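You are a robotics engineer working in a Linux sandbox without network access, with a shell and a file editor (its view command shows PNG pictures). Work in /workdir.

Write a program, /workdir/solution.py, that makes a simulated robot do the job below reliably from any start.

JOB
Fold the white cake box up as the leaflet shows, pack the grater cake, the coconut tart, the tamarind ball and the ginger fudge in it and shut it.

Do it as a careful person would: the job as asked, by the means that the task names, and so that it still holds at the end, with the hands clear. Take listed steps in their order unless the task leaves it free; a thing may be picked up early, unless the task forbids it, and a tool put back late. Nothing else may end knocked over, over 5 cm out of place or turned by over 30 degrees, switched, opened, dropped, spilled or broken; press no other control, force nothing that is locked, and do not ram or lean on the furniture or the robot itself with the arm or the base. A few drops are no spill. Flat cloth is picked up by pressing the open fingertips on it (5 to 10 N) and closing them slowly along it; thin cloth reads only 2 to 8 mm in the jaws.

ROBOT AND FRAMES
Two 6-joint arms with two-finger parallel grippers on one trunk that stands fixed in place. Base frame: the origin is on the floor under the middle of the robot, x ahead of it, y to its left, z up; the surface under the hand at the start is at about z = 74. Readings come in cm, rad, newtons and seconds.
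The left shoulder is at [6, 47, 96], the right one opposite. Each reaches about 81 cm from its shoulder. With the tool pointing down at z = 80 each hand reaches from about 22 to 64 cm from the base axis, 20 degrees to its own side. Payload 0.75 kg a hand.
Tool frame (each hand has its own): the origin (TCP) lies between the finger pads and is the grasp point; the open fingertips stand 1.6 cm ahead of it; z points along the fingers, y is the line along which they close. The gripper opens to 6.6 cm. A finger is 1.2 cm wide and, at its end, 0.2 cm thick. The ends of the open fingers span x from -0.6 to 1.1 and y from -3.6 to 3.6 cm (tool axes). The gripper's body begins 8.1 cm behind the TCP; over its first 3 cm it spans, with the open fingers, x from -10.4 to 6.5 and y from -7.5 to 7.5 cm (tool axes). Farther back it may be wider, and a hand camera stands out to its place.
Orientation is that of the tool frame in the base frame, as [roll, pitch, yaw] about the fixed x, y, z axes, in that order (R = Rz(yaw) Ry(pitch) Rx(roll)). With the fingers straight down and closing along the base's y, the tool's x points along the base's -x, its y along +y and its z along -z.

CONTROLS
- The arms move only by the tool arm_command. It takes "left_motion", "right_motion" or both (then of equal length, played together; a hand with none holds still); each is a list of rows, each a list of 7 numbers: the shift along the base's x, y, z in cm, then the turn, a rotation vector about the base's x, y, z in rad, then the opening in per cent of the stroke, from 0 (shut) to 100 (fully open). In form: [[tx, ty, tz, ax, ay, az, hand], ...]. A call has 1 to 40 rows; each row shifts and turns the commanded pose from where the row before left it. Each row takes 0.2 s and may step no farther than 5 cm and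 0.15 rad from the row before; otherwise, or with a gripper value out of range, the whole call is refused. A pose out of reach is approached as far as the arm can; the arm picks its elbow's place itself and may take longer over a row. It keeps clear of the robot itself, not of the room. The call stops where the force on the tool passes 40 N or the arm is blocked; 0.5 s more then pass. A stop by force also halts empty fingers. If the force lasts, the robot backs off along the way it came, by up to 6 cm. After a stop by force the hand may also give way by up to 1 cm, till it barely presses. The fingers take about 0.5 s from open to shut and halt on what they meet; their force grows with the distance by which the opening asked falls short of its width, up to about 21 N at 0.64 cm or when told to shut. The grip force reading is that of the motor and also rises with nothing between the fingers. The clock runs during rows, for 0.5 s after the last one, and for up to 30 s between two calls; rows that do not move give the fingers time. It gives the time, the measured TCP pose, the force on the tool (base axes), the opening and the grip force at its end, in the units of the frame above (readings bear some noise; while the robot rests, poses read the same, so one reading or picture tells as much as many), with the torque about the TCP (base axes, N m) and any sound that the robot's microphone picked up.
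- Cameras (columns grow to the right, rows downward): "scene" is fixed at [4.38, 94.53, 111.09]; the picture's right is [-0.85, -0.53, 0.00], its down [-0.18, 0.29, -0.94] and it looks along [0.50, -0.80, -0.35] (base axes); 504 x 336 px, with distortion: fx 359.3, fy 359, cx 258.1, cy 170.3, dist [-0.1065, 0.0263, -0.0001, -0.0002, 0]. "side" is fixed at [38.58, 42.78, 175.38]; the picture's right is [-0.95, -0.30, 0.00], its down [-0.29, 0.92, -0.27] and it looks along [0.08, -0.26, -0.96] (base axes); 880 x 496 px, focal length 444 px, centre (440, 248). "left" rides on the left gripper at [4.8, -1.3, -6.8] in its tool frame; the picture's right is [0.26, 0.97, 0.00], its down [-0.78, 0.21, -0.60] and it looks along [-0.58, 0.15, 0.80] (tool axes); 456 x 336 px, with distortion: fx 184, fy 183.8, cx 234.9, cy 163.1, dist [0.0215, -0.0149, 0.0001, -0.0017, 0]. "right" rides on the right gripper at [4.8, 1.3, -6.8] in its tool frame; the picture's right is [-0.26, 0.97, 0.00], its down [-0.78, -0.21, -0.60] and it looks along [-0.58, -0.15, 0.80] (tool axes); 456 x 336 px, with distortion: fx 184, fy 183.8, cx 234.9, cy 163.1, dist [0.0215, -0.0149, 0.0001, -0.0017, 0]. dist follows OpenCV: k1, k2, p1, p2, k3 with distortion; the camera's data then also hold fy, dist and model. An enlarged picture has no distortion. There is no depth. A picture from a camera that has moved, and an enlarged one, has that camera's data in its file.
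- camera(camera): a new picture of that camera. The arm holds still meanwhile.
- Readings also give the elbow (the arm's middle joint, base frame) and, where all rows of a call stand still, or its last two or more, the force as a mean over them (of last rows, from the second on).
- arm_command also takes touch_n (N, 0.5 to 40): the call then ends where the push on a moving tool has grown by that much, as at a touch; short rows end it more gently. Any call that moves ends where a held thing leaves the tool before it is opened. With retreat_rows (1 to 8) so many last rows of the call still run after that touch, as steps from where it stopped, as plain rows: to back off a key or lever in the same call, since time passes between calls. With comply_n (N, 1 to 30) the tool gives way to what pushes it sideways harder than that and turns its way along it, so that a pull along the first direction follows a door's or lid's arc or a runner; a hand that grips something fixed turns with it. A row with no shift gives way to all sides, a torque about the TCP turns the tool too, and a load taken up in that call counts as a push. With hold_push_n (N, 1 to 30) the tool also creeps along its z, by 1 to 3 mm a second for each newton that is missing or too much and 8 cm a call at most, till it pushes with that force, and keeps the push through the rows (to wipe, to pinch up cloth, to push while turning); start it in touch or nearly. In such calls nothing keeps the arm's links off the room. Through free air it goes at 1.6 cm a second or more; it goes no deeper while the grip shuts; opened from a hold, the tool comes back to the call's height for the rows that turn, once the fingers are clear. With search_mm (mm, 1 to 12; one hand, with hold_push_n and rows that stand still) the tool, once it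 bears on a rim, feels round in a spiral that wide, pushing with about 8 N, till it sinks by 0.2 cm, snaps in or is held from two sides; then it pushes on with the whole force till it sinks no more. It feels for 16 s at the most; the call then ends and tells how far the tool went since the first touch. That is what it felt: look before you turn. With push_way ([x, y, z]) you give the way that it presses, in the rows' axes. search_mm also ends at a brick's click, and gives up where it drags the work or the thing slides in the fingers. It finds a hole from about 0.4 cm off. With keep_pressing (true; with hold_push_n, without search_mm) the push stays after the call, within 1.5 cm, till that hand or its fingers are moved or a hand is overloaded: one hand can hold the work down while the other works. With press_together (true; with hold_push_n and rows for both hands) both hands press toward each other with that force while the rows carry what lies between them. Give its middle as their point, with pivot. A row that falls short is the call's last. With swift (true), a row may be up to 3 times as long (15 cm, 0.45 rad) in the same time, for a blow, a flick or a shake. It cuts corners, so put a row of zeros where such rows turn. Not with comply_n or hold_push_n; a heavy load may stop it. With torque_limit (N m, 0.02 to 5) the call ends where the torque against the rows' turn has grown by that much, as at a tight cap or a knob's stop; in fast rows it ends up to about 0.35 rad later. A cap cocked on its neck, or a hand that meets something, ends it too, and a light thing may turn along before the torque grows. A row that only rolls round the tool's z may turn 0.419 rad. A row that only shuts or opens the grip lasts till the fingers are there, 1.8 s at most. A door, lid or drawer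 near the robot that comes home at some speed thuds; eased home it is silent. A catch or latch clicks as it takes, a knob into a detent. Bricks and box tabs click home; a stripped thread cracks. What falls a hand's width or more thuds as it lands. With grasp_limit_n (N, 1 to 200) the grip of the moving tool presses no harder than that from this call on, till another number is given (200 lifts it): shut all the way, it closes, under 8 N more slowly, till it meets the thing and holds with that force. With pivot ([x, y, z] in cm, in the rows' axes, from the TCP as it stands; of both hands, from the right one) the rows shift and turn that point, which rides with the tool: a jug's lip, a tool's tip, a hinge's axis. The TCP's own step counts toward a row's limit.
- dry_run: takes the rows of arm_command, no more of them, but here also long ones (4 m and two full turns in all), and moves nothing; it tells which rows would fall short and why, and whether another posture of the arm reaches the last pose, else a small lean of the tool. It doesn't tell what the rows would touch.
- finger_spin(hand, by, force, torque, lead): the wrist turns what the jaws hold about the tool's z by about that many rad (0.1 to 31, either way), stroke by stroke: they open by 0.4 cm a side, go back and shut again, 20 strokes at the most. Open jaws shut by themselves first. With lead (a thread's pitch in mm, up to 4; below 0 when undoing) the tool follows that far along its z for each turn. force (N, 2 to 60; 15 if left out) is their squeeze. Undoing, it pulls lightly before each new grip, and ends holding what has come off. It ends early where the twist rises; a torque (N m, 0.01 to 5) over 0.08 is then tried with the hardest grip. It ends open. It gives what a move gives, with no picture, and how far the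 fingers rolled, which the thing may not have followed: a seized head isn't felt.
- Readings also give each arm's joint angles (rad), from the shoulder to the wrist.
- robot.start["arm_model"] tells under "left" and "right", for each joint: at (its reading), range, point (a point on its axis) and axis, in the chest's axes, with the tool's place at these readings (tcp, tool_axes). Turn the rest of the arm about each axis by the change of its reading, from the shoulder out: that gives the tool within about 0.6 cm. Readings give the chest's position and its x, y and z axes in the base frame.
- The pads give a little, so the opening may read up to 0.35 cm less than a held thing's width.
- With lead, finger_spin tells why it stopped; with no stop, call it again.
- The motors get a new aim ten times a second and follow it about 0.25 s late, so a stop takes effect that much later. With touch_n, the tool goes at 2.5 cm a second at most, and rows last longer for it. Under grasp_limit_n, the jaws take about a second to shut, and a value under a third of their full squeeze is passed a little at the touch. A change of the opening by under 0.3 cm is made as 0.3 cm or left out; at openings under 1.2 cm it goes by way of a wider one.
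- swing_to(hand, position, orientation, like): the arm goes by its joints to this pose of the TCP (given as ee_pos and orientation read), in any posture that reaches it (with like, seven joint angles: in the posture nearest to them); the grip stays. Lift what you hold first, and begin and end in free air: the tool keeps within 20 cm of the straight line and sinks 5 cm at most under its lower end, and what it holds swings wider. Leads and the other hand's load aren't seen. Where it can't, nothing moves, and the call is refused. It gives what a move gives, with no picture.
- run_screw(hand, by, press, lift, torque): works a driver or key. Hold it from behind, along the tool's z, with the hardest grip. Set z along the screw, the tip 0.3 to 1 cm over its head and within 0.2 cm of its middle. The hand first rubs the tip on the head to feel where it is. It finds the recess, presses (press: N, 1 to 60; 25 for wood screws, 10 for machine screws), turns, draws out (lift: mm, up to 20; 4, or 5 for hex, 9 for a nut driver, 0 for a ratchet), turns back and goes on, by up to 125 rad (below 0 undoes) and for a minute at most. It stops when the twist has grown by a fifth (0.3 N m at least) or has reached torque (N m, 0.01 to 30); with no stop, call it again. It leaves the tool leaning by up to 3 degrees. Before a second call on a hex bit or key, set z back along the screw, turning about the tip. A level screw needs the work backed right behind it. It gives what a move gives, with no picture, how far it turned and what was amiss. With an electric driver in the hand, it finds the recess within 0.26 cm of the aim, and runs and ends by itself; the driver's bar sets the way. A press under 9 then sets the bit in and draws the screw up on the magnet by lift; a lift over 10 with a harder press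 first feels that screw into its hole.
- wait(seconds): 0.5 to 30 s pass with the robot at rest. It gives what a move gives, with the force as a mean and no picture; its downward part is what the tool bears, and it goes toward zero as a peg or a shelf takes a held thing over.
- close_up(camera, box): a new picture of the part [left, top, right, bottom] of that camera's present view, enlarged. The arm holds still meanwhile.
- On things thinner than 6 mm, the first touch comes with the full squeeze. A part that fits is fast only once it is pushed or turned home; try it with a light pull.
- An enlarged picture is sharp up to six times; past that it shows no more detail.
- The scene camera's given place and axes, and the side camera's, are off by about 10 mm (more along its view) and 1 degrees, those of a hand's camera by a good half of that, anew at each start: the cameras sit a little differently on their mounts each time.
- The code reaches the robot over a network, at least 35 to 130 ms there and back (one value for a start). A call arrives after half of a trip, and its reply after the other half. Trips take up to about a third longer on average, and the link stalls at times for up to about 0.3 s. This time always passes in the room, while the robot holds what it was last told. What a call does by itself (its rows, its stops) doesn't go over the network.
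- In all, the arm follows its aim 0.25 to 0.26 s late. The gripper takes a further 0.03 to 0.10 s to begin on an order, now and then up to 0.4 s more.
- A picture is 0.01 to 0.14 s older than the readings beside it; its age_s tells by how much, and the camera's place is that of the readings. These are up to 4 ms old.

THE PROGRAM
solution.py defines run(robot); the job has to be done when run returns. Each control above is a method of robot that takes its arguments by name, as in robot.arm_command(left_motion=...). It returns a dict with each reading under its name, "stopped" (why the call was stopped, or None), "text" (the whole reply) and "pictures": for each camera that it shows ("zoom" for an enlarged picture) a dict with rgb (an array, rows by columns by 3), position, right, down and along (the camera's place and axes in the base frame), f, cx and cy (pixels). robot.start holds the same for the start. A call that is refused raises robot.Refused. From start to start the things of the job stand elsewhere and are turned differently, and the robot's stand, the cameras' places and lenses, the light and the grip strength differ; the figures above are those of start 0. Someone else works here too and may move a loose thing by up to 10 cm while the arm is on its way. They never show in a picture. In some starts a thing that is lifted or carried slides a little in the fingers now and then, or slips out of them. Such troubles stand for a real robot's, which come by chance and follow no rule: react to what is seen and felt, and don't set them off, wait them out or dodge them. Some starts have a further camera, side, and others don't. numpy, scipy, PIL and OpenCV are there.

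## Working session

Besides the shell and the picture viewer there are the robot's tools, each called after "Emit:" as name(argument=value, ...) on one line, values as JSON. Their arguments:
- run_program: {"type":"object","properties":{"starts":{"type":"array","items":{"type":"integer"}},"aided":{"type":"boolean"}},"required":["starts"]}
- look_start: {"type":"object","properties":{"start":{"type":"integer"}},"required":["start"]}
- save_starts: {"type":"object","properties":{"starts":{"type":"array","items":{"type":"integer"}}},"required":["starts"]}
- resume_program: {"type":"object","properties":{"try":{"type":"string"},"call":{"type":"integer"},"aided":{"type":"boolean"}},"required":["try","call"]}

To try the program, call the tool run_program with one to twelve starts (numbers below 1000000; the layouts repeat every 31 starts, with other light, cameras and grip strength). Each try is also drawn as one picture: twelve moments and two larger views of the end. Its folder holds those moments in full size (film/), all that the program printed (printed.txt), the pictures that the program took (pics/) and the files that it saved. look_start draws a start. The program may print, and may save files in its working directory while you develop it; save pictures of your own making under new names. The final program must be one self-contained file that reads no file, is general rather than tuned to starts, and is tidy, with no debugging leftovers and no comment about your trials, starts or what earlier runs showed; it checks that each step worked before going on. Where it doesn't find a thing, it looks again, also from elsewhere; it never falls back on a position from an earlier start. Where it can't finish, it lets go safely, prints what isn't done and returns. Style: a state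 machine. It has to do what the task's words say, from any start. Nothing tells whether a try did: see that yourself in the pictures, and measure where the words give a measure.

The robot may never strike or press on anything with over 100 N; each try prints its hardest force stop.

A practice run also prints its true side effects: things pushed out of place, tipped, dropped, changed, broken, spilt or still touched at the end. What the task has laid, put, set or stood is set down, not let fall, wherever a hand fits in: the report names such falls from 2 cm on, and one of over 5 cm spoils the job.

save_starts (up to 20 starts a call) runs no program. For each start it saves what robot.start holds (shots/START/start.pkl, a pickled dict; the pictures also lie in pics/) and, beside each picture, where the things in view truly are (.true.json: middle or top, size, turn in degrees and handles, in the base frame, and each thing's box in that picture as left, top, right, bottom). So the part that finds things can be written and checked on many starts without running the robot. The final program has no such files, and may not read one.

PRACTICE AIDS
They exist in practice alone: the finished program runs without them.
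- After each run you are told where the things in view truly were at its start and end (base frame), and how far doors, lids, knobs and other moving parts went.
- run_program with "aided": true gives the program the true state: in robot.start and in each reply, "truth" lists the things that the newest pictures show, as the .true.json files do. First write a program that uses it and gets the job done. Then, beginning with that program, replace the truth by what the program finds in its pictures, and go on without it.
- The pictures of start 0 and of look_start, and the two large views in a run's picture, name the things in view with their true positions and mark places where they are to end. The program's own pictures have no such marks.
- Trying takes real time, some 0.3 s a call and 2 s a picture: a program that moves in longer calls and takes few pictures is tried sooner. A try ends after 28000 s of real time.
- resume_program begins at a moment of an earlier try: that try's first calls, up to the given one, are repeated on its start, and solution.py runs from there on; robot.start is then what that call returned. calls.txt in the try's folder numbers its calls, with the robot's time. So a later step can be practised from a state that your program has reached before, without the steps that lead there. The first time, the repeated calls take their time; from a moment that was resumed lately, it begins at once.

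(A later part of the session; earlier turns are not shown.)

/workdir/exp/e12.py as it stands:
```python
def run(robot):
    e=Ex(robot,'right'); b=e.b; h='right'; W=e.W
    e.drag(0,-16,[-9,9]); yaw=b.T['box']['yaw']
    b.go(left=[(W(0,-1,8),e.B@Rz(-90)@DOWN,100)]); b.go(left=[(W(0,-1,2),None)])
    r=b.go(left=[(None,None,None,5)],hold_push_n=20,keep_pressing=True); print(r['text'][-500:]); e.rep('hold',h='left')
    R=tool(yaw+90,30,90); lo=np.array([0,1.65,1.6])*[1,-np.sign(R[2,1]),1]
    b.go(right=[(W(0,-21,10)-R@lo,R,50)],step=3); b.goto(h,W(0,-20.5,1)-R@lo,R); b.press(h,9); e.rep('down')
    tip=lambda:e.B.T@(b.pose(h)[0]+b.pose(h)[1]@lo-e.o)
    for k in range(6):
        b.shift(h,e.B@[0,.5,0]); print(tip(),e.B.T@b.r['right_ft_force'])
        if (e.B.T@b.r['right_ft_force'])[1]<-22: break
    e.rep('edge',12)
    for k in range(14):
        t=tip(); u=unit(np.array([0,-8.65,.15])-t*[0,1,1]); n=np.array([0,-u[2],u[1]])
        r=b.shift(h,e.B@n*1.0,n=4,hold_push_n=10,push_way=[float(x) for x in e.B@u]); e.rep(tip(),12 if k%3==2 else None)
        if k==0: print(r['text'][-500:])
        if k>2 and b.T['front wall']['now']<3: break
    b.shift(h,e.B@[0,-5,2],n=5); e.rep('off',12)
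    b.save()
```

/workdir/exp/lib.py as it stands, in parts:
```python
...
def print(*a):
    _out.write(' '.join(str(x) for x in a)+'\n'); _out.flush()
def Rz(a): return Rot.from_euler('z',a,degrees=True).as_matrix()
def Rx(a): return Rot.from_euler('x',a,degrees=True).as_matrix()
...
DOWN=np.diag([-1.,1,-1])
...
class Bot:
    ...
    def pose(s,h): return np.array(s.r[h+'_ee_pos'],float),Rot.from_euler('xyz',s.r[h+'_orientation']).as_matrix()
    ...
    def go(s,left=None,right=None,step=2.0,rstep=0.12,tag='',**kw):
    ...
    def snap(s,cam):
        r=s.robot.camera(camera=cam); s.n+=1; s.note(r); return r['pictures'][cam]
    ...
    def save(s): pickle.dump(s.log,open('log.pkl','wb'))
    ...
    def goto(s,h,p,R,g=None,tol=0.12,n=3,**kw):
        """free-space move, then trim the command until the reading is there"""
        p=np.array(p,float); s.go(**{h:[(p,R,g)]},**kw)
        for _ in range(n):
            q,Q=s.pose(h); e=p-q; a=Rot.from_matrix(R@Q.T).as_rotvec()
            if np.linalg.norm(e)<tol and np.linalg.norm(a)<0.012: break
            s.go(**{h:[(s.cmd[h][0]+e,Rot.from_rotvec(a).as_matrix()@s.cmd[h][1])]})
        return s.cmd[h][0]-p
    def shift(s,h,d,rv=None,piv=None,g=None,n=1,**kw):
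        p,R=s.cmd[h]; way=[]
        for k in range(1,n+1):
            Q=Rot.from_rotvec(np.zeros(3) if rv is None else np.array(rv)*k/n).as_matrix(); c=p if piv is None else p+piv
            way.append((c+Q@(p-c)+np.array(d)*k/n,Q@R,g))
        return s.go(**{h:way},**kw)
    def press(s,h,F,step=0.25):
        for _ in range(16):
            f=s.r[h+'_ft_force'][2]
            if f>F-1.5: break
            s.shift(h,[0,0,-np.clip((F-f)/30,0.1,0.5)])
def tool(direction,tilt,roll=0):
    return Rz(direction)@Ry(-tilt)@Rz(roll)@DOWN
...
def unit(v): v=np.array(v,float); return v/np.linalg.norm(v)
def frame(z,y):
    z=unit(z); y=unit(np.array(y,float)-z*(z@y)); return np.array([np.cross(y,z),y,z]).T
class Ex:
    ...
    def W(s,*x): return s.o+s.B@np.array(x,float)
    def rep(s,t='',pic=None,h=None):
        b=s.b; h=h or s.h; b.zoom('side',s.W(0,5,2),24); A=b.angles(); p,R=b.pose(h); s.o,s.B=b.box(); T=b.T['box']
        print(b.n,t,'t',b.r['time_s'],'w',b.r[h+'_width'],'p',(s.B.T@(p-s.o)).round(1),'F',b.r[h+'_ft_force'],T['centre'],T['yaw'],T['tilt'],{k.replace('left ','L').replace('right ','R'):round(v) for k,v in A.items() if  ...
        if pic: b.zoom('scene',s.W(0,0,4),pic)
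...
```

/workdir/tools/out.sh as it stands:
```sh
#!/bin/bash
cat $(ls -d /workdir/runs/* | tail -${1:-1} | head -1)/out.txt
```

Emit:
run_program(starts=[0], aided=true)

```text
start 0: the program ran to its end; ended at 48 s after 56 calls; force stops 0; side effects: sweet box is still touched; picture: runs/021_start0/film.png
truly, at the start (base frame, cm): white cake box middle [41.0, 19.8, 74.1], turned 17.0 degrees; grater cake middle [45.0, -8.2, 75.5], turned -69.0 degrees; white cake box inside top [41.0, 19.9, 74.3], turned 17.0 degrees; coconut tart middle [47.3, -15.9, 75.4], turned -73.0 degrees; tamarind ball middle [53.0, -5.7, 75.7], turned -73.0 degrees; ginger fudge middle [55.4, -13.4, 75.4], turned 7.0 degrees; white cake box left side middle [30.9, 16.7, 74.1], turned to 0.0 degrees (shut 90.0, open 0.0); white cake box left front ear middle [34.1, 5.9, 74.1], turned to -0.0 degrees (shut 90.0, open 0.0); white cake box front wall middle [44.2, 9.1, 74.1], turned to -0.0 degrees (shut 90.0, open 0.0); white cake box wall top middle [45.0, 6.4, 74.1], turned to -0.0 degrees (shut 90.0, open 0.0); white cake box left back ear middle [27.7, 27.3, 74.1], turned to 0.0 degrees (shut 90.0, open 0.0); cooling tray middle [50.2, -10.8, 74.6], turned -73.0 degrees; white cake box inner wall middle [45.8, 3.8, 74.1], turned to 0.0 degrees (shut 90.0, open 0.0); white cake box back wall middle [37.9, 30.4, 74.1], turned to -0.0 degrees (shut 90.0, open 0.0); white cake box right side middle [51.2, 22.8, 74.1], turned to 0.0 degrees (shut 90.0, open 0.0); white cake box right front ear middle [54.4, 12.0, 74.1], turned to -0.0 degrees (shut 90.0, open 0.0)
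truly, at the end (base frame, cm): white cake box middle [34.7, 28.6, 74.1], turned 10.0 degrees; grater cake middle [45.0, -8.2, 75.5], turned -69.0 degrees; white cake box inside top [34.7, 28.8, 74.3], turned 10.0 degrees; coconut tart middle [47.3, -15.9, 75.4], turned -73.0 degrees; tamarind ball middle [53.0, -5.7, 75.7], turned -73.0 degrees; ginger fudge middle [55.4, -13.4, 75.4], turned 7.0 degrees; white cake box front wall middle [36.7, 17.7, 74.2], turned to 0.1 degrees (shut 90.0, open 0.0); white cake box left side middle [24.2, 26.7, 74.2], turned to 0.1 degrees (shut 90.0, open 0.0); white cake box right side middle [45.1, 30.5, 74.2], turned to 0.1 degrees (shut 90.0, open 0.0); white cake box back wall middle [32.7, 39.6, 74.1], turned to 0.1 degrees (shut 90.0, open 0.0); white cake box wall top middle [37.2, 14.9, 74.2], turned to -0.1 degrees (shut 90.0, open 0.0); white cake box left front ear middle [26.3, 15.7, 74.2], turned to 0.1 degrees (shut 90.0, open 0.0); white cake box right front ear middle [47.1, 19.5, 74.2], turned to 0.1 degrees (shut 90.0, open 0.0); white cake box inner wall middle [37.7, 12.2, 74.2], turned to 0.1 degrees (shut 90.0, open 0.0); white cake box left back ear middle [22.3, 37.6, 74.2], turned to 0.1 degrees (shut 90.0, open 0.0); white cake box right back ear middle [43.1, 41.4, 74.2], turned to 0.1 degrees (shut 90.0, open 0.0)
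truly, parts that move: white cake box left side turns from 90 (shut) to 0 (open) degrees: 0 at the start, 0 to 0.1 on the way, 0.1 at the end; white cake box left front ear turns from 90 (shut) to 0 (open) degrees: -0 at the start, -0 to 0.2 on the way, 0.1 at the end; white cake box front wall turns from 90 (shut) to 0 (open) degrees: -0 at the start, -0 to 0.1 on the way, 0.1 at the end; white cake box wall top turns from 90 (shut) to 0 (open) degrees: -0 at the start, -0.1 to -0 on the way, -0.1 at the end; white cake box left back ear turns from 90 (shut) to 0 (open) degrees: 0 at the start, 0 to 0.1 on the way, 0.1 at the end; white cake box inner wall turns from 90 (shut) to 0 (open) degrees: 0 at the start, 0 to 0.2 on the way, 0.1 at the end; white cake box back wall turns from 90 (shut) to 0 (open) degrees: -0 at the start, -0 to 0.1 on the way, 0.1 at the end; white cake box right side turns from 90 (shut) to 0 (open) degrees: 0 at the start, 0 to 0.1 on the way, 0.1 at the end
```

```bash
cd /workdir; tools/out.sh
```

```text
10 drag t 10.8 w 0.0 p [ -0.8 -14.6   5.8] F [-0.4, 1.6, -5.9] [34.4, 28.8, 74.2] 10.0 0 {}
e_pos: [34.01, -9.81, 99.03]
right_orientation: [-3.131, -0.007, -3.14]
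right_ft_force: [0.6, 1.1, 0.5]
right_mean force: [0.66, 0.98, 0.38]
right_wrist_torque: [-0.07, 0.08, 0.02]
right_width: 6.6
right_grasp_force: 0.0
right_joint angles: [0.925, 0.389, 0.0, 1.264, 0.0, 1.501, 0.923]
right_elbow: [16.2, -33.51, 121.5]
left joints allow a turn about the tool's z of: [2.094, -3.84]
chest position: [-0.04, -0.03, 95.98]
chest axes: [[1.0, 0.0, 0.0006], [0.0, 1.0, 0.0002], [-0.0006, -0.0002, 1.0]]
14 hold t 16.5 w 6.39 p [-0.1 -1.1  1.9] F [-5.9, 3.2, 30.6] [34.6, 28.7, 74.1] 10.0 0 {}
15 right hand out of reach, approached as far as the arm can: row 20 (row 20: joint 6 at its end (1 is at the shoulder); short by 0.8 cm and 0.105 rad)
16 right hand out of reach, approached as far as the arm can: row 1 (row 1: joint 6 at its end (1 is at the shoulder); short by 1.6 cm and 0.087 rad)
17 right hand out of reach, approached as far as the arm can: row 1 (row 1: joint 6 at its end (1 is at the shoulder); short by 1.6 cm and 0.087 rad)
18 right hand out of reach, approached as far as the arm can: row 1 (row 1: joint 6 at its end (1 is at the shoulder); short by 1.5 cm and 0.087 rad)
19 right hand out of reach, approached as far as the arm can: row 1 (row 1: joint 6 at its end (1 is at the shoulder); short by 1.5 cm and 0.087 rad)
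36 down t 37.6 w 3.3 p [ -1.9 -24.4  11.4] F [1.4, 2.2, 3.7] [34.7, 28.6, 74.1] 10.0 0 {}
[ -1.16 -24.64   8.88] [-13.15 -11.8    0.6 ]
[ -1.19 -24.09   8.81] [-11.59 -10.45   0.5 ]
[ -1.17 -23.63   8.85] [-12.82 -12.26   0.1 ]
[ -1.27 -23.27   8.77] [-14.24 -12.82   0.6 ]
41 right hand out of reach, approached as far as the arm can: row 1 (row 1: joint 6 at its end (1 is at the shoulder); short by 0.7 cm and 0.0 rad)
[ -1.3  -23.23   8.77] [-9.63 -7.95  1.9 ]
[ -1.26 -22.91   8.65] [-6.63 -7.66  1.1 ]
43 edge t 42.6 w 3.3 p [ -2.  -22.5  10.8] F [-5.2, -8.7, 1.1] [34.7, 28.6, 74.1] 10.0 0 {}
45 right hand out of reach, approached as far as the arm can: row 1 (row 1: joint 6 at its end (1 is at the shoulder); short by 0.2 cm and 0.0 rad)
46 [ -1.31 -22.84   8.63] t 43.5 w 3.3 p [ -2.  -22.4  10.8] F [-2.1, -2.9, 2.3] [34.7, 28.6, 74.1] 10.0 0 {}
ist_torque: [-0.11, 0.19, 0.14]
right_width: 3.3
right_grasp_force: 0.0
right_joint angles: [0.908, 0.963, 0.0, 0.801, 0.475, 1.232, 3.061]
right_elbow: [23.21, -24.89, 108.19]
right hand out of reach, approached as far as the arm can: row 1 (row 1: joint 6 at its end (1 is at the shoulder); short by 0.2 cm and 0.0 rad)
right joints allow a turn about the tool's z of: [0.0, -6.109]
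chest position: [-0.02, -0.03, 95.98]
chest axes: [[1.0, 0.0, 0.0004], [0.0, 1.0, 0.0002], [-0.0004, -0.0002, 1.0]]
47 right hand out of reach, approached as far as the arm can: row 1 (row 1: joint 6 at its end (1 is at the shoulder); short by 0.2 cm and 0.0 rad)
48 [ -1.25 -22.77   8.62] t 44.4 w 3.3 p [ -2.  -22.3  10.8] F [3.0, 2.7, 2.8] [34.7, 28.6, 74.1] 10.0 0 {}
49 right hand out of reach, approached as far as the arm can: row 1 (row 1: joint 6 at its end (1 is at the shoulder); short by 0.2 cm and 0.0 rad)
50 [ -1.35 -22.67   8.59] t 45.2 w 3.3 p [ -2.1 -22.2  10.7] F [-0.5, -0.1, 2.8] [34.7, 28.6, 74.1] 10.0 0 {}
52 right hand out of reach, approached as far as the arm can: row 1 (row 1: joint 6 at its end (1 is at the shoulder); short by 0.2 cm and 0.0 rad)
53 [ -1.36 -22.67   8.56] t 46.1 w 3.3 p [ -2.1 -22.2  10.7] F [-0.8, 0.4, 3.0] [34.7, 28.6, 74.1] 10.0 0 {}
55 off t 47.8 w 3.3 p [ -2.5 -27.   10.6] F [11.7, 13.6, -2.6] [34.7, 28.6, 74.1] 10.0 0 {}
```

```bash
cd /workdir; cat > exp/arm.py <<'EOF'
class Kin:
    """closed form inverse kinematics from arm_model"""
    def __init__(s,model,chest):
        k=[0,1,3,4,5,6]
        s.at=np.array(model['at'])[k]; s.lo,s.hi=np.array(model['range'])[k].T
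        s.ax=np.array([unit(a) for a in np.array(model['axis'])[k]])
        pt=np.array(model['point'])[k]+chest; s.S,E,Wc=pt[1],pt[2],pt[4]
        u,_,v=np.linalg.svd(np.array(model['tool_axes']).T); s.R0=u@v
        s.off=s.R0.T@(np.array(model['tcp'])+chest-Wc)
        s.l1,s.l2=np.linalg.norm(E-s.S),np.linalg.norm(Wc-E); s.ref=s.place(Wc)
        s.F=frame(s.ax[3],s.ax[4])
    def place(s,Wc):
        d=Wc-s.S; n=np.linalg.norm(d)
        a=np.arccos(np.clip((s.l1**2+n*n-s.l2**2)/(2*s.l1*n),-1,1)); g=np.arccos(np.clip((s.l1**2+s.l2**2-n*n)/(2*s.l1*s.l2),-1,1))
        return np.array([np.arctan2(d[1],d[0])*s.ax[0,2],-np.arcsin(d[2]/n)-a,-g])
    def ik(s,p,R,near):
        Wc=p-R@s.off; d=s.place(Wc)-s.ref
        A=np.eye(3)
        for i in range(3): A=A@Rot.from_rotvec(s.ax[i]*d[i]).as_matrix()
        M=s.F.T@A.T@R@s.R0.T@Rot.from_rotvec(s.ax[4]*s.at[4]).as_matrix()@s.F
        a,b,c=np.arctan2(M[1,2],M[0,2]),np.arccos(np.clip(M[2,2],-1,1)),np.arctan2(M[2,1],-M[2,0])
        best=None
        for w in ((a,b,c),(a+np.pi,-b,c+np.pi)):
            q=np.r_[s.at[:3]+d,s.at[3]+w[0],w[1],s.at[5]+w[2]]
            for i in (3,5): q[i]+=2*np.pi*np.round((near[i]-q[i])/(2*np.pi))
            if best is None or np.abs(q-near).sum()<np.abs(best-near).sum(): best=q
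        return best,s.l1+s.l2-np.linalg.norm(Wc-s.S)
    def track(s,q,p,R,way):
        """follow straight moves; gives the end joints and the least margin (rad)"""
        worst=9.
        for w in way:
            P,Q=w[0],w[1]; rv=Rot.from_matrix(Q@R.T).as_rotvec(); n=int(max(np.linalg.norm(P-p)/3,np.linalg.norm(rv)/.15))+1
            for k in range(1,n+1):
                q,slack=s.ik(p+(P-p)*k/n,Rot.from_rotvec(rv*k/n).as_matrix()@R,q)
                worst=min(worst,(q-s.lo).min(),(s.hi-q).min(),slack/3,abs(q[4])+.05)
            p,R=P,Q
        return q,worst
FLIP=np.diag([-1.,-1,1])
def joints(b,h): return np.array(b.r[h+'_joint angles'])[[0,1,3,4,5,6]]
EOF
cat > mk.sh <<'EOF'
#!/bin/bash
cat exp/lib.py exp/arm.py "$@" > solution.py
EOF
cat > /tmp/a.py <<'EOF'
import os; os.chdir('/tmp')
exec(open('/workdir/exp/lib.py').read()+open('/workdir/exp/arm.py').read())
import builtins
S=pickle.load(open('/workdir/shots/0/start.pkl','rb'))
for run in ('018_start0','021_start0'):
  L=pickle.load(open('/workdir/runs/%s/log.pkl'%run,'rb'))
  for h in ('left','right'):
    K=Kin(S['arm_model'][h],np.array(S['chest position'])); E=[]
    for r in L:
        if h+'_ee_pos' in r:
            q=np.array(r[h+'_joint angles'])[[0,1,3,4,5,6]]
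            E.append(K.ik(np.array(r[h+'_ee_pos']),Rot.from_euler('xyz',r[h+'_orientation']).as_matrix(),q)[0]-q)
    builtins.print(h,np.abs(E).max(0))
K=Kin(S['arm_model']['right'],np.array(S['chest position']))
p=np.array(S['right_ee_pos']);R=Rot.from_euler('xyz',S['right_orientation']).as_matrix()
for d in (60,80,100):
  for t in (20,30,45):
    for roll in (90,-90):
        builtins.print(d,t,roll,*K.track(K.at,p,R,[(np.array([38,10,76.]),tool(d,t,roll))]))
EOF
python3 /tmp/a.py
```

```text
left [0. 0. 0. 0. 0. 0.]
right [0. 0. 0. 0. 0. 0.]
left [0. 0. 0. 0. 0. 0.]
right [0. 0. 0. 0. 0. 0.]
60 20 90 [ 1.06  1.14  0.72 -0.01  0.94 -1.55] 0.08356987241907854
60 20 -90 [ 1.06  1.14  0.72 -0.    0.94  1.59] 0.0833603086436514
60 30 90 [ 1.06  1.01  1.03 -0.01  0.58 -1.55] 0.2091030081622669
60 30 -90 [ 1.06  1.01  1.03 -0.01  0.58  1.59] 0.2090094270370919
60 45 90 [ 1.06  0.94  1.3  -0.1   0.11 -1.46] 0.1641069011593956
60 45 -90 [ 1.06  0.94  1.3  -0.09  0.11  1.67] 0.16400559021579247
80 20 90 [ 1.02  1.17  0.66  0.15  1.   -2.01] 0.0551901464003246
80 20 -90 [1.02 1.17 0.66 0.15 1.   1.13] 0.054633772307356
80 30 90 [ 1.    1.04  0.97  0.32  0.67 -2.17] 0.18229513243392748
80 30 -90 [1.   1.04 0.97 0.32 0.67 0.97] 0.18199236062011726
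80 45 90 [ 0.97  0.97  1.24  1.01  0.35 -2.86] 0.1958005057705403
80 45 -90 [0.97 0.97 1.24 1.01 0.35 0.28] 0.2497782383374778
100 20 90 [0.99 1.29 0.41 0.25 1.2  3.89] -0.8357785338962209
100 20 -90 [0.99 1.29 0.4  0.26 1.2  0.75] -0.07023776327185316
100 30 90 [0.95 1.13 0.78 0.47 0.9  3.68] -0.6286304635341207
100 30 -90 [0.95 1.13 0.78 0.47 0.91 0.54] 0.08782838538402693
100 45 90 [0.9  1.07 1.02 0.95 0.71 3.22] -0.16515944123956317
100 45 -90 [0.9  1.07 1.02 0.95 0.71 0.08] 0.1502131735180947
```

```bash
cd /workdir; sed -i 's/R=tool(yaw+90,30,90)/R=tool(yaw+90,35,-90)/; s/; print(r\[.text.\]\[-500:\])//; s/        if k==0: print(r\[.text.\]\[-500:\])//' exp/e12.py; ./mk.sh exp/e12.py
```

```text
(no output)
```

Emit:
run_program(starts=[0], aided=true)

```text
start 0: the program ran to its end; ended at 40 s after 48 calls; force stops 1, the hardest at 40 N; side effects: sweet box is still touched; picture: runs/022_start0/film.png
truly, at the start (base frame, cm): white cake box middle [41.0, 19.8, 74.1], turned 17.0 degrees; grater cake middle [45.0, -8.2, 75.5], turned -69.0 degrees; white cake box inside top [41.0, 19.9, 74.3], turned 17.0 degrees; coconut tart middle [47.3, -15.9, 75.4], turned -73.0 degrees; tamarind ball middle [53.0, -5.7, 75.7], turned -73.0 degrees; ginger fudge middle [55.4, -13.4, 75.4], turned 7.0 degrees; white cake box left side middle [30.9, 16.7, 74.1], turned to 0.0 degrees (shut 90.0, open 0.0); white cake box left front ear middle [34.1, 5.9, 74.1], turned to -0.0 degrees (shut 90.0, open 0.0); white cake box front wall middle [44.2, 9.1, 74.1], turned to -0.0 degrees (shut 90.0, open 0.0); white cake box wall top middle [45.0, 6.4, 74.1], turned to -0.0 degrees (shut 90.0, open 0.0); white cake box left back ear middle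 [27.7, 27.3, 74.1], turned to 0.0 degrees (shut 90.0, open 0.0); cooling tray middle [50.2, -10.8, 74.6], turned -73.0 degrees; white cake box inner wall middle [45.8, 3.8, 74.1], turned to 0.0 degrees (shut 90.0, open 0.0); white cake box back wall middle [37.9, 30.4, 74.1], turned to -0.0 degrees (shut 90.0, open 0.0); white cake box right side middle [51.2, 22.8, 74.1], turned to 0.0 degrees (shut 90.0, open 0.0); white cake box right front ear middle [54.4, 12.0, 74.1], turned to -0.0 degrees (shut 90.0, open 0.0)
truly, at the end (base frame, cm): white cake box middle [34.6, 29.0, 74.1], turned 12.0 degrees; grater cake middle [45.0, -8.2, 75.5], turned -69.0 degrees; white cake box inside top [34.5, 29.1, 74.3], turned 12.0 degrees; coconut tart middle [47.3, -15.9, 75.4], turned -73.0 degrees; tamarind ball middle [53.0, -5.7, 75.7], turned -73.0 degrees; ginger fudge middle [55.4, -13.4, 75.4], turned 7.0 degrees; white cake box inner wall middle [37.9, 12.7, 74.2], turned to -0.2 degrees (shut 90.0, open 0.0); white cake box wall top middle [37.4, 15.3, 74.2], turned to -0.2 degrees (shut 90.0, open 0.0); white cake box front wall middle [36.8, 18.1, 74.2], turned to 0.2 degrees (shut 90.0, open 0.0); white cake box right side middle [45.0, 31.1, 74.2], turned to 0.1 degrees (shut 90.0, open 0.0); white cake box left side middle [24.2, 26.8, 74.2], turned to 0.1 degrees (shut 90.0, open 0.0); white cake box back wall middle [32.3, 39.9, 74.1], turned to 0.0 degrees (shut 90.0, open 0.0); white cake box right front ear middle [47.2, 20.1, 74.2], turned to 0.0 degrees (shut 90.0, open 0.0); white cake box left front ear middle [26.4, 15.8, 74.2], turned to 0.0 degrees (shut 90.0, open 0.0); white cake box right back ear middle [42.7, 42.0, 74.2], turned to 0.1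 degrees (shut 90.0, open 0.0); white cake box left back ear middle [22.0, 37.7, 74.2], turned to 0.0 degrees (shut 90.0, open 0.0)
truly, parts that move: white cake box left side turns from 90 (shut) to 0 (open) degrees: 0 at the start, 0 to 0.1 on the way, 0.1 at the end; white cake box left front ear turns from 90 (shut) to 0 (open) degrees: -0 at the start, -0 to -0 on the way, 0 at the end; white cake box front wall turns from 90 (shut) to 0 (open) degrees: -0 at the start, -0 to 0.8 on the way, 0.2 at the end; white cake box wall top turns from 90 (shut) to 0 (open) degrees: -0 at the start, -0.2 to 1.1 on the way, -0.2 at the end; white cake box left back ear turns from 90 (shut) to 0 (open) degrees: 0 at the start, 0 to 0 on the way, 0 at the end; white cake box inner wall turns from 90 (shut) to 0 (open) degrees: 0 at the start, -0.2 to 1.2 on the way, -0.2 at the end; white cake box back wall turns from 90 (shut) to 0 (open) degrees: -0 at the start, -0 to 0.1 on the way, 0 at the end; white cake box right side turns from 90 (shut) to 0 (open) degrees: 0 at the start, 0 to 0.1 on the way, 0.1 at the end
```

```bash
cd /workdir; tools/out.sh
```

```text
11 drag t 11.5 w 0.0 p [ -1.  -14.8   5.7] F [-0.7, 1.1, -5.5] [34.2, 28.9, 74.1] 11.0 0 {}
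15 hold t 17.3 w 6.39 p [ 0.1 -1.2  1.9] F [-7.2, 4.1, 30.9] [34.3, 28.8, 74.1] 11.0 0 {}
28 down t 28.7 w 3.26 p [ -0.  -19.9   2.4] F [-4.6, -7.5, 7.8] [34.4, 28.8, 74.1] 11.0 0 {}
[  0.18 -20.01   0.17] [-13.63 -15.08   9.6 ]
[  0.34 -19.64   0.18] [-12.73 -13.62   8.1 ]
[  0.43 -19.14   0.18] [-15.27 -16.69  11.3 ]
[  0.47 -18.63   0.19] [-12.98 -15.92   9.2 ]
[  0.52 -18.29   0.2 ] [-15.3  -18.42   9.7 ]
[  0.75 -18.13   0.24] [-18.48 -24.83  13.2 ]
35 edge t 33.4 w 3.4 p [  0.7 -17.7   2.5] F [-13.4, -27.9, 13.2] [34.4, 28.8, 74.1] 11.0 0 {}
38 [  0.95 -18.02   0.29] t 34.9 w 3.5 p [  0.8 -17.6   2.5] F [-13.9, -30.6, 8.6] [34.5, 28.9, 74.1] 11.0 0 {}
39  right t 36.7 p [38.89 12.14 77.4 ] err [ 1.19 -0.41 -0.44] rerr [-1.37  0.03 -1.66] F [4.5, 7.4, -0.1] w 3.57 0.0 stopped in row 4 (right hand): the force on the tool passed its limit at 40 N (the readings are from after the stop); the commanded pose is now the measured one
40 [  1.11 -17.78   1.15] t 36.7 w 3.57 p [  0.7 -17.4   3.4] F [4.5, 7.4, -0.1] [34.6, 29.0, 74.1] 12.0 0 {}
41 right hand out of reach, approached as far as the arm can: row 2 (row 2: joint 2 at its end (1 is at the shoulder); short by 0.1 cm and 0.0 rad)
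42 [  1.15 -17.23   3.11] t 37.7 w 3.26 p [  1.1 -16.8   5.4] F [-10.8, -14.0, 6.2] [34.6, 29.0, 74.1] 12.0 0 {}
44 right hand out of reach, approached as far as the arm can: row 1 (row 1: joint 2 at its end (1 is at the shoulder); short by 0.1 cm and 0.0 rad)
45 [  1.01 -17.12   2.97] t 38.6 w 3.26 p [  1.  -16.7   5.2] F [-11.9, -17.3, 4.3] [34.6, 29.0, 74.1] 12.0 0 {}
47 off t 40.3 w 3.26 p [  0.3 -21.8   4. ] F [12.7, 16.0, -5.5] [34.6, 29.0, 74.1] 12.0 0 {}
```

```bash
cd /workdir; cat >> exp/lib.py <<'EOF'
    def place(s,c,yaw,tol=.6):
        A=Rz(yaw); pts=[(0,-16.5),(0,31.8)]
        for k in range(6):
            err=[(np.r_[c,74]+A@[*p,0]-s.W(*p,0))[:2] for p in pts]
            w=[np.linalg.norm(err[0])/tol,abs(err[1]@A[:2,0])/3]; i=int(np.argmax(w))
            if w[i]<1: break
            b=s.b; X,Y=pts[i]; d=err[i]
            b.go(left=[(s.W(X,Y,7),DOWN,0)],step=3); b.go(left=[(s.W(X,Y,2),DOWN,0)]); b.press('left',10)
            goal=b.pose('left')[0][:2]+d
            for j in range(3):
                d=goal-b.pose('left')[0][:2]
                if np.linalg.norm(d)>.3: b.shift('left',[*d,0],n=int(np.linalg.norm(d)/1.5)+1)
            b.shift('left',[*(b.pose('left')[0]-b.cmd['left'][0])[:2]*.7,0]); b.shift('left',[0,0,6]); s.rep('drag',h='left')
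EOF
cat > exp/e13.py <<'EOF'
def run(robot):
    e=Ex(robot,'right'); b=e.b; h='right'; W=e.W; edge=23
    e.place(np.array([edge-3.5,12])+[13.55,15.15],-20); yaw=b.T['box']['yaw']
    b.go(left=[(W(0,1,8),e.B@Rz(-90)@DOWN,100)]); b.go(left=[(W(0,1,2),None)])
    b.go(left=[(None,None,None,5)],hold_push_n=12,keep_pressing=True); e.rep('hold',h='left')
    R=tool(120,55,-90); lo=np.array([0,1.65,1.6])*[1,-np.sign(R[2,1]),1]; c=W(-7.55,-18.87,0)
    tip=lambda:(e.B.T@(b.pose(h)[0]+b.pose(h)[1]@lo-e.o)).round(2)
    P=np.array([edge-2.3,c[1]-3,74])
    b.go(right=[(P+[6,0,10]-R@lo,R,50)],step=3); b.goto(h,P+[0,0,1.5]-R@lo,R); e.rep(tip())
    b.shift(h,[0,0,-2.8],n=3); e.rep(tip())
    b.shift(h,[0,4.5,0],n=5); e.rep(tip()); b.snap('right')
    b.shift(h,[0,0.5,3],n=4); e.rep(tip()); b.snap('right')
    def at(X,a,r,tilt):
        R=tool(yaw+90,tilt,-90); return (W(*(np.array([X,-8.65,.15])+Rx(-a)@[0,-r,0]))-R@lo,R)
    b.go(right=[at(-1,12,8.3,55)],step=.7,rstep=.06); e.rep(tip())
    for a,t in((25,52),(40,45),(55,40),(70,38)):
        b.go(right=[at(-1,a,8,t)],step=.7); e.rep(tip(),12 if a>50 else None)
    b.go(right=[at(-1,40,8.3,45),at(-1,20,9,50),at(-1,20,13,50)],step=1); e.rep('off',12)
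    b.save()
EOF
./mk.sh exp/e13.py
```

```text
(no output)
```

Emit:
run_program(starts=[0], aided=true)

```text
start 0: the program ran to its end; ended at 70 s after 72 calls; force stops 1, the hardest at 40 N; side effects: sweet box is still touched; sweet box inner is still touched; picture: runs/023_start0/film.png
truly, at the start (base frame, cm): white cake box middle [41.0, 19.8, 74.1], turned 17.0 degrees; grater cake middle [45.0, -8.2, 75.5], turned -69.0 degrees; white cake box inside top [41.0, 19.9, 74.3], turned 17.0 degrees; coconut tart middle [47.3, -15.9, 75.4], turned -73.0 degrees; tamarind ball middle [53.0, -5.7, 75.7], turned -73.0 degrees; ginger fudge middle [55.4, -13.4, 75.4], turned 7.0 degrees; white cake box left side middle [30.9, 16.7, 74.1], turned to 0.0 degrees (shut 90.0, open 0.0); white cake box left front ear middle [34.1, 5.9, 74.1], turned to -0.0 degrees (shut 90.0, open 0.0); white cake box front wall middle [44.2, 9.1, 74.1], turned to -0.0 degrees (shut 90.0, open 0.0); white cake box wall top middle [45.0, 6.4, 74.1], turned to -0.0 degrees (shut 90.0, open 0.0); white cake box left back ear middle [27.7, 27.3, 74.1], turned to 0.0 degrees (shut 90.0, open 0.0); cooling tray middle [50.2, -10.8, 74.6], turned -73.0 degrees; white cake box inner wall middle [45.8, 3.8, 74.1], turned to 0.0 degrees (shut 90.0, open 0.0); white cake box back wall middle [37.9, 30.4, 74.1], turned to -0.0 degrees (shut 90.0, open 0.0); white cake box right side middle [51.2, 22.8, 74.1], turned to 0.0 degrees (shut 90.0, open 0.0); white cake box right front ear middle [54.4, 12.0, 74.1], turned to -0.0 degrees (shut 90.0, open 0.0)
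truly, at the end (base frame, cm): white cake box middle [34.3, 29.2, 74.2], turned -16.0 degrees; grater cake middle [45.0, -8.2, 75.5], turned -69.0 degrees; white cake box inside top [34.3, 29.4, 74.3], turned -16.0 degrees; coconut tart middle [47.3, -15.9, 75.4], turned -73.0 degrees; tamarind ball middle [53.0, -5.7, 75.7], turned -73.0 degrees; ginger fudge middle [55.4, -13.4, 75.4], turned 7.0 degrees; white cake box inner wall middle [29.9, 13.6, 76.6], turned to 6.2 degrees (shut 90.0, open 0.0); white cake box wall top middle [30.5, 16.0, 75.4], turned to 7.2 degrees (shut 90.0, open 0.0); white cake box front wall middle [31.3, 18.6, 74.8], turned to 13.0 degrees (shut 90.0, open 0.0); white cake box left side middle [24.1, 32.1, 74.2], turned to 0.1 degrees (shut 90.0, open 0.0); white cake box right side middle [44.5, 26.3, 74.2], turned to 0.2 degrees (shut 90.0, open 0.0); white cake box back wall middle [37.3, 39.9, 74.1], turned to 0.2 degrees (shut 90.0, open 0.0); white cake box left front ear middle [21.0, 21.3, 74.2], turned to 0.0 degrees (shut 90.0, open 0.0); white cake box right front ear middle [41.4, 15.5, 74.2], turned to 0.2 degrees (shut 90.0, open 0.0); white cake box left back ear middle [27.1, 42.8, 74.2], turned to 0.2 degrees (shut 90.0, open 0.0); white cake box right back ear middle [47.5, 37.0, 74.2], turned to 0.2 degrees (shut 90.0, open 0.0)
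truly, parts that move: white cake box left side turns from 90 (shut) to 0 (open) degrees: 0 at the start, 0 to 0.1 on the way, 0.1 at the end; white cake box left front ear turns from 90 (shut) to 0 (open) degrees: -0 at the start, -0 to -0 on the way, 0 at the end; white cake box front wall turns from 90 (shut) to 0 (open) degrees: -0 at the start, -0 to 13 on the way, 13 at the end; white cake box wall top turns from 90 (shut) to 0 (open) degrees: -0 at the start, -0.2 to 7.3 on the way, 7.2 at the end; white cake box left back ear turns from 90 (shut) to 0 (open) degrees: 0 at the start, 0 to 0.2 on the way, 0.2 at the end; white cake box inner wall turns from 90 (shut) to 0 (open) degrees: 0 at the start, 0 to 6.3 on the way, 6.2 at the end; white cake box back wall turns from 90 (shut) to 0 (open) degrees: -0 at the start, -0 to 0.2 on the way, 0.2 at the end; white cake box right side turns from 90 (shut) to 0 (open) degrees: 0 at the start, 0 to 0.2 on the way, 0.2 at the end
```

```bash
cd /workdir; tools/out.sh
```

```text
13 drag t 13.2 w 0.0 p [ -0.7 -15.8   6. ] F [-1.2, 2.6, -6.8] [27.9, 28.2, 74.2] -2.0 0 {}
26 drag t 28.4 w 0.0 p [-0.8 31.3  6.1] F [-3.2, -0.2, -5.8] [35.0, 26.3, 74.2] -16.0 0 {}
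39 drag t 42.0 w 0.0 p [ -0.8 -16.    5.8] F [-1.0, 2.8, -6.0] [32.5, 27.5, 74.2] -19.0 0 {}
43 hold t 48.6 w 6.39 p [-0.   0.8  1.9] F [-2.3, 1.3, 24.4] [32.7, 27.4, 74.1] -19.0 0 {}
49 [ -5.49 -21.29   1.29] t 55.4 w 3.3 p [ -5.2 -21.5   3.6] F [-1.1, -3.1, 1.8] [32.7, 27.4, 74.1] -19.0 0 {}
51 [ -5.52 -21.06  -0.4 ] t 56.6 w 3.3 p [ -5.2 -21.3   1.9] F [-3.7, -9.5, 7.5] [32.7, 27.4, 74.1] -19.0 0 {}
52  right t 58.2 p [21.21 11.41 75.92] err [ 0.28 -2.27  0.98] rerr [ 0.46  1.12 -0.97] F [3.7, 5.3, 2.3] w 3.33 0.2 stopped in row 5 (right hand): the force on the tool passed its limit at 40 N (the readings are from after the stop); the commanded pose is now the measured one
53 [ -5.96 -18.61  -0.35] t 58.2 w 3.33 p [ -5.  -19.6   1.9] F [3.7, 5.3, 2.3] [32.9, 27.9, 74.1] -21.0 0 {}
56 [ -5.26 -19.45   0.78] t 59.7 w 3.33 p [ -5.  -19.6   3. ] F [5.4, 10.2, -9.1] [32.9, 27.9, 74.1] -21.0 0 {'front wall': 5}
59 [ -0.83 -17.6    0.17] t 63.4 w 3.3 p [ -2.8 -18.7   2.5] F [1.3, 1.0, -6.3] [33.9, 28.6, 74.2] -17.0 0 {'front wall': 5}
61 [ -1.16 -16.69   1.91] t 65.3 w 3.33 p [ -1.6 -17.4   4.2] F [0.0, -2.1, -1.8] [34.2, 29.1, 74.2] -16.0 0 {'inner wall': 6, 'wall top': 7, 'front wall': 12}
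62 right hand out of reach, approached as far as the arm can: row 1 (row 1: the arm can't take that pose from this posture; short by 0.5 cm and 0.017 rad)
63 [ -1.44 -17.16   2.04] t 66.3 w 3.37 p [ -1.5 -17.4   4.3] F [0.1, -3.2, -0.6] [34.3, 29.2, 74.2] -16.0 0 {'inner wall': 6, 'wall top': 7, 'front wall': 12}
64 right hand out of reach, approached as far as the arm can: row 1 (row 1: the arm can't take that pose from this posture; short by 0.5 cm and 0.017 rad)
65 [ -1.48 -17.17   2.17] t 67.3 w 3.33 p [ -1.5 -17.3   4.5] F [0.4, -1.9, -1.7] [34.3, 29.2, 74.2] -16.0 0 {'inner wall': 6, 'wall top': 7, 'front wall': 12}
67 right hand out of reach, approached as far as the arm can: row 1 (row 1: the arm can't take that pose from this posture; short by 0.6 cm and 0.017 rad)
68 [ -1.46 -17.04   2.3 ] t 68.3 w 3.33 p [ -1.5 -17.2   4.6] F [-0.1, -2.4, 0.0] [34.3, 29.2, 74.2] -16.0 0 {'inner wall': 6, 'wall top': 7, 'front wall': 13}
70 right hand out of reach, approached as far as the arm can: row 1 (row 1: the arm can't take that pose from this posture; short by 0.8 cm and 0.017 rad)
71 off t 69.4 w 3.33 p [ -1.4 -17.1   4.8] F [-0.4, -1.2, 0.0] [34.3, 29.2, 74.2] -16.0 0 {'inner wall': 6, 'wall top': 7, 'front wall': 13}
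```

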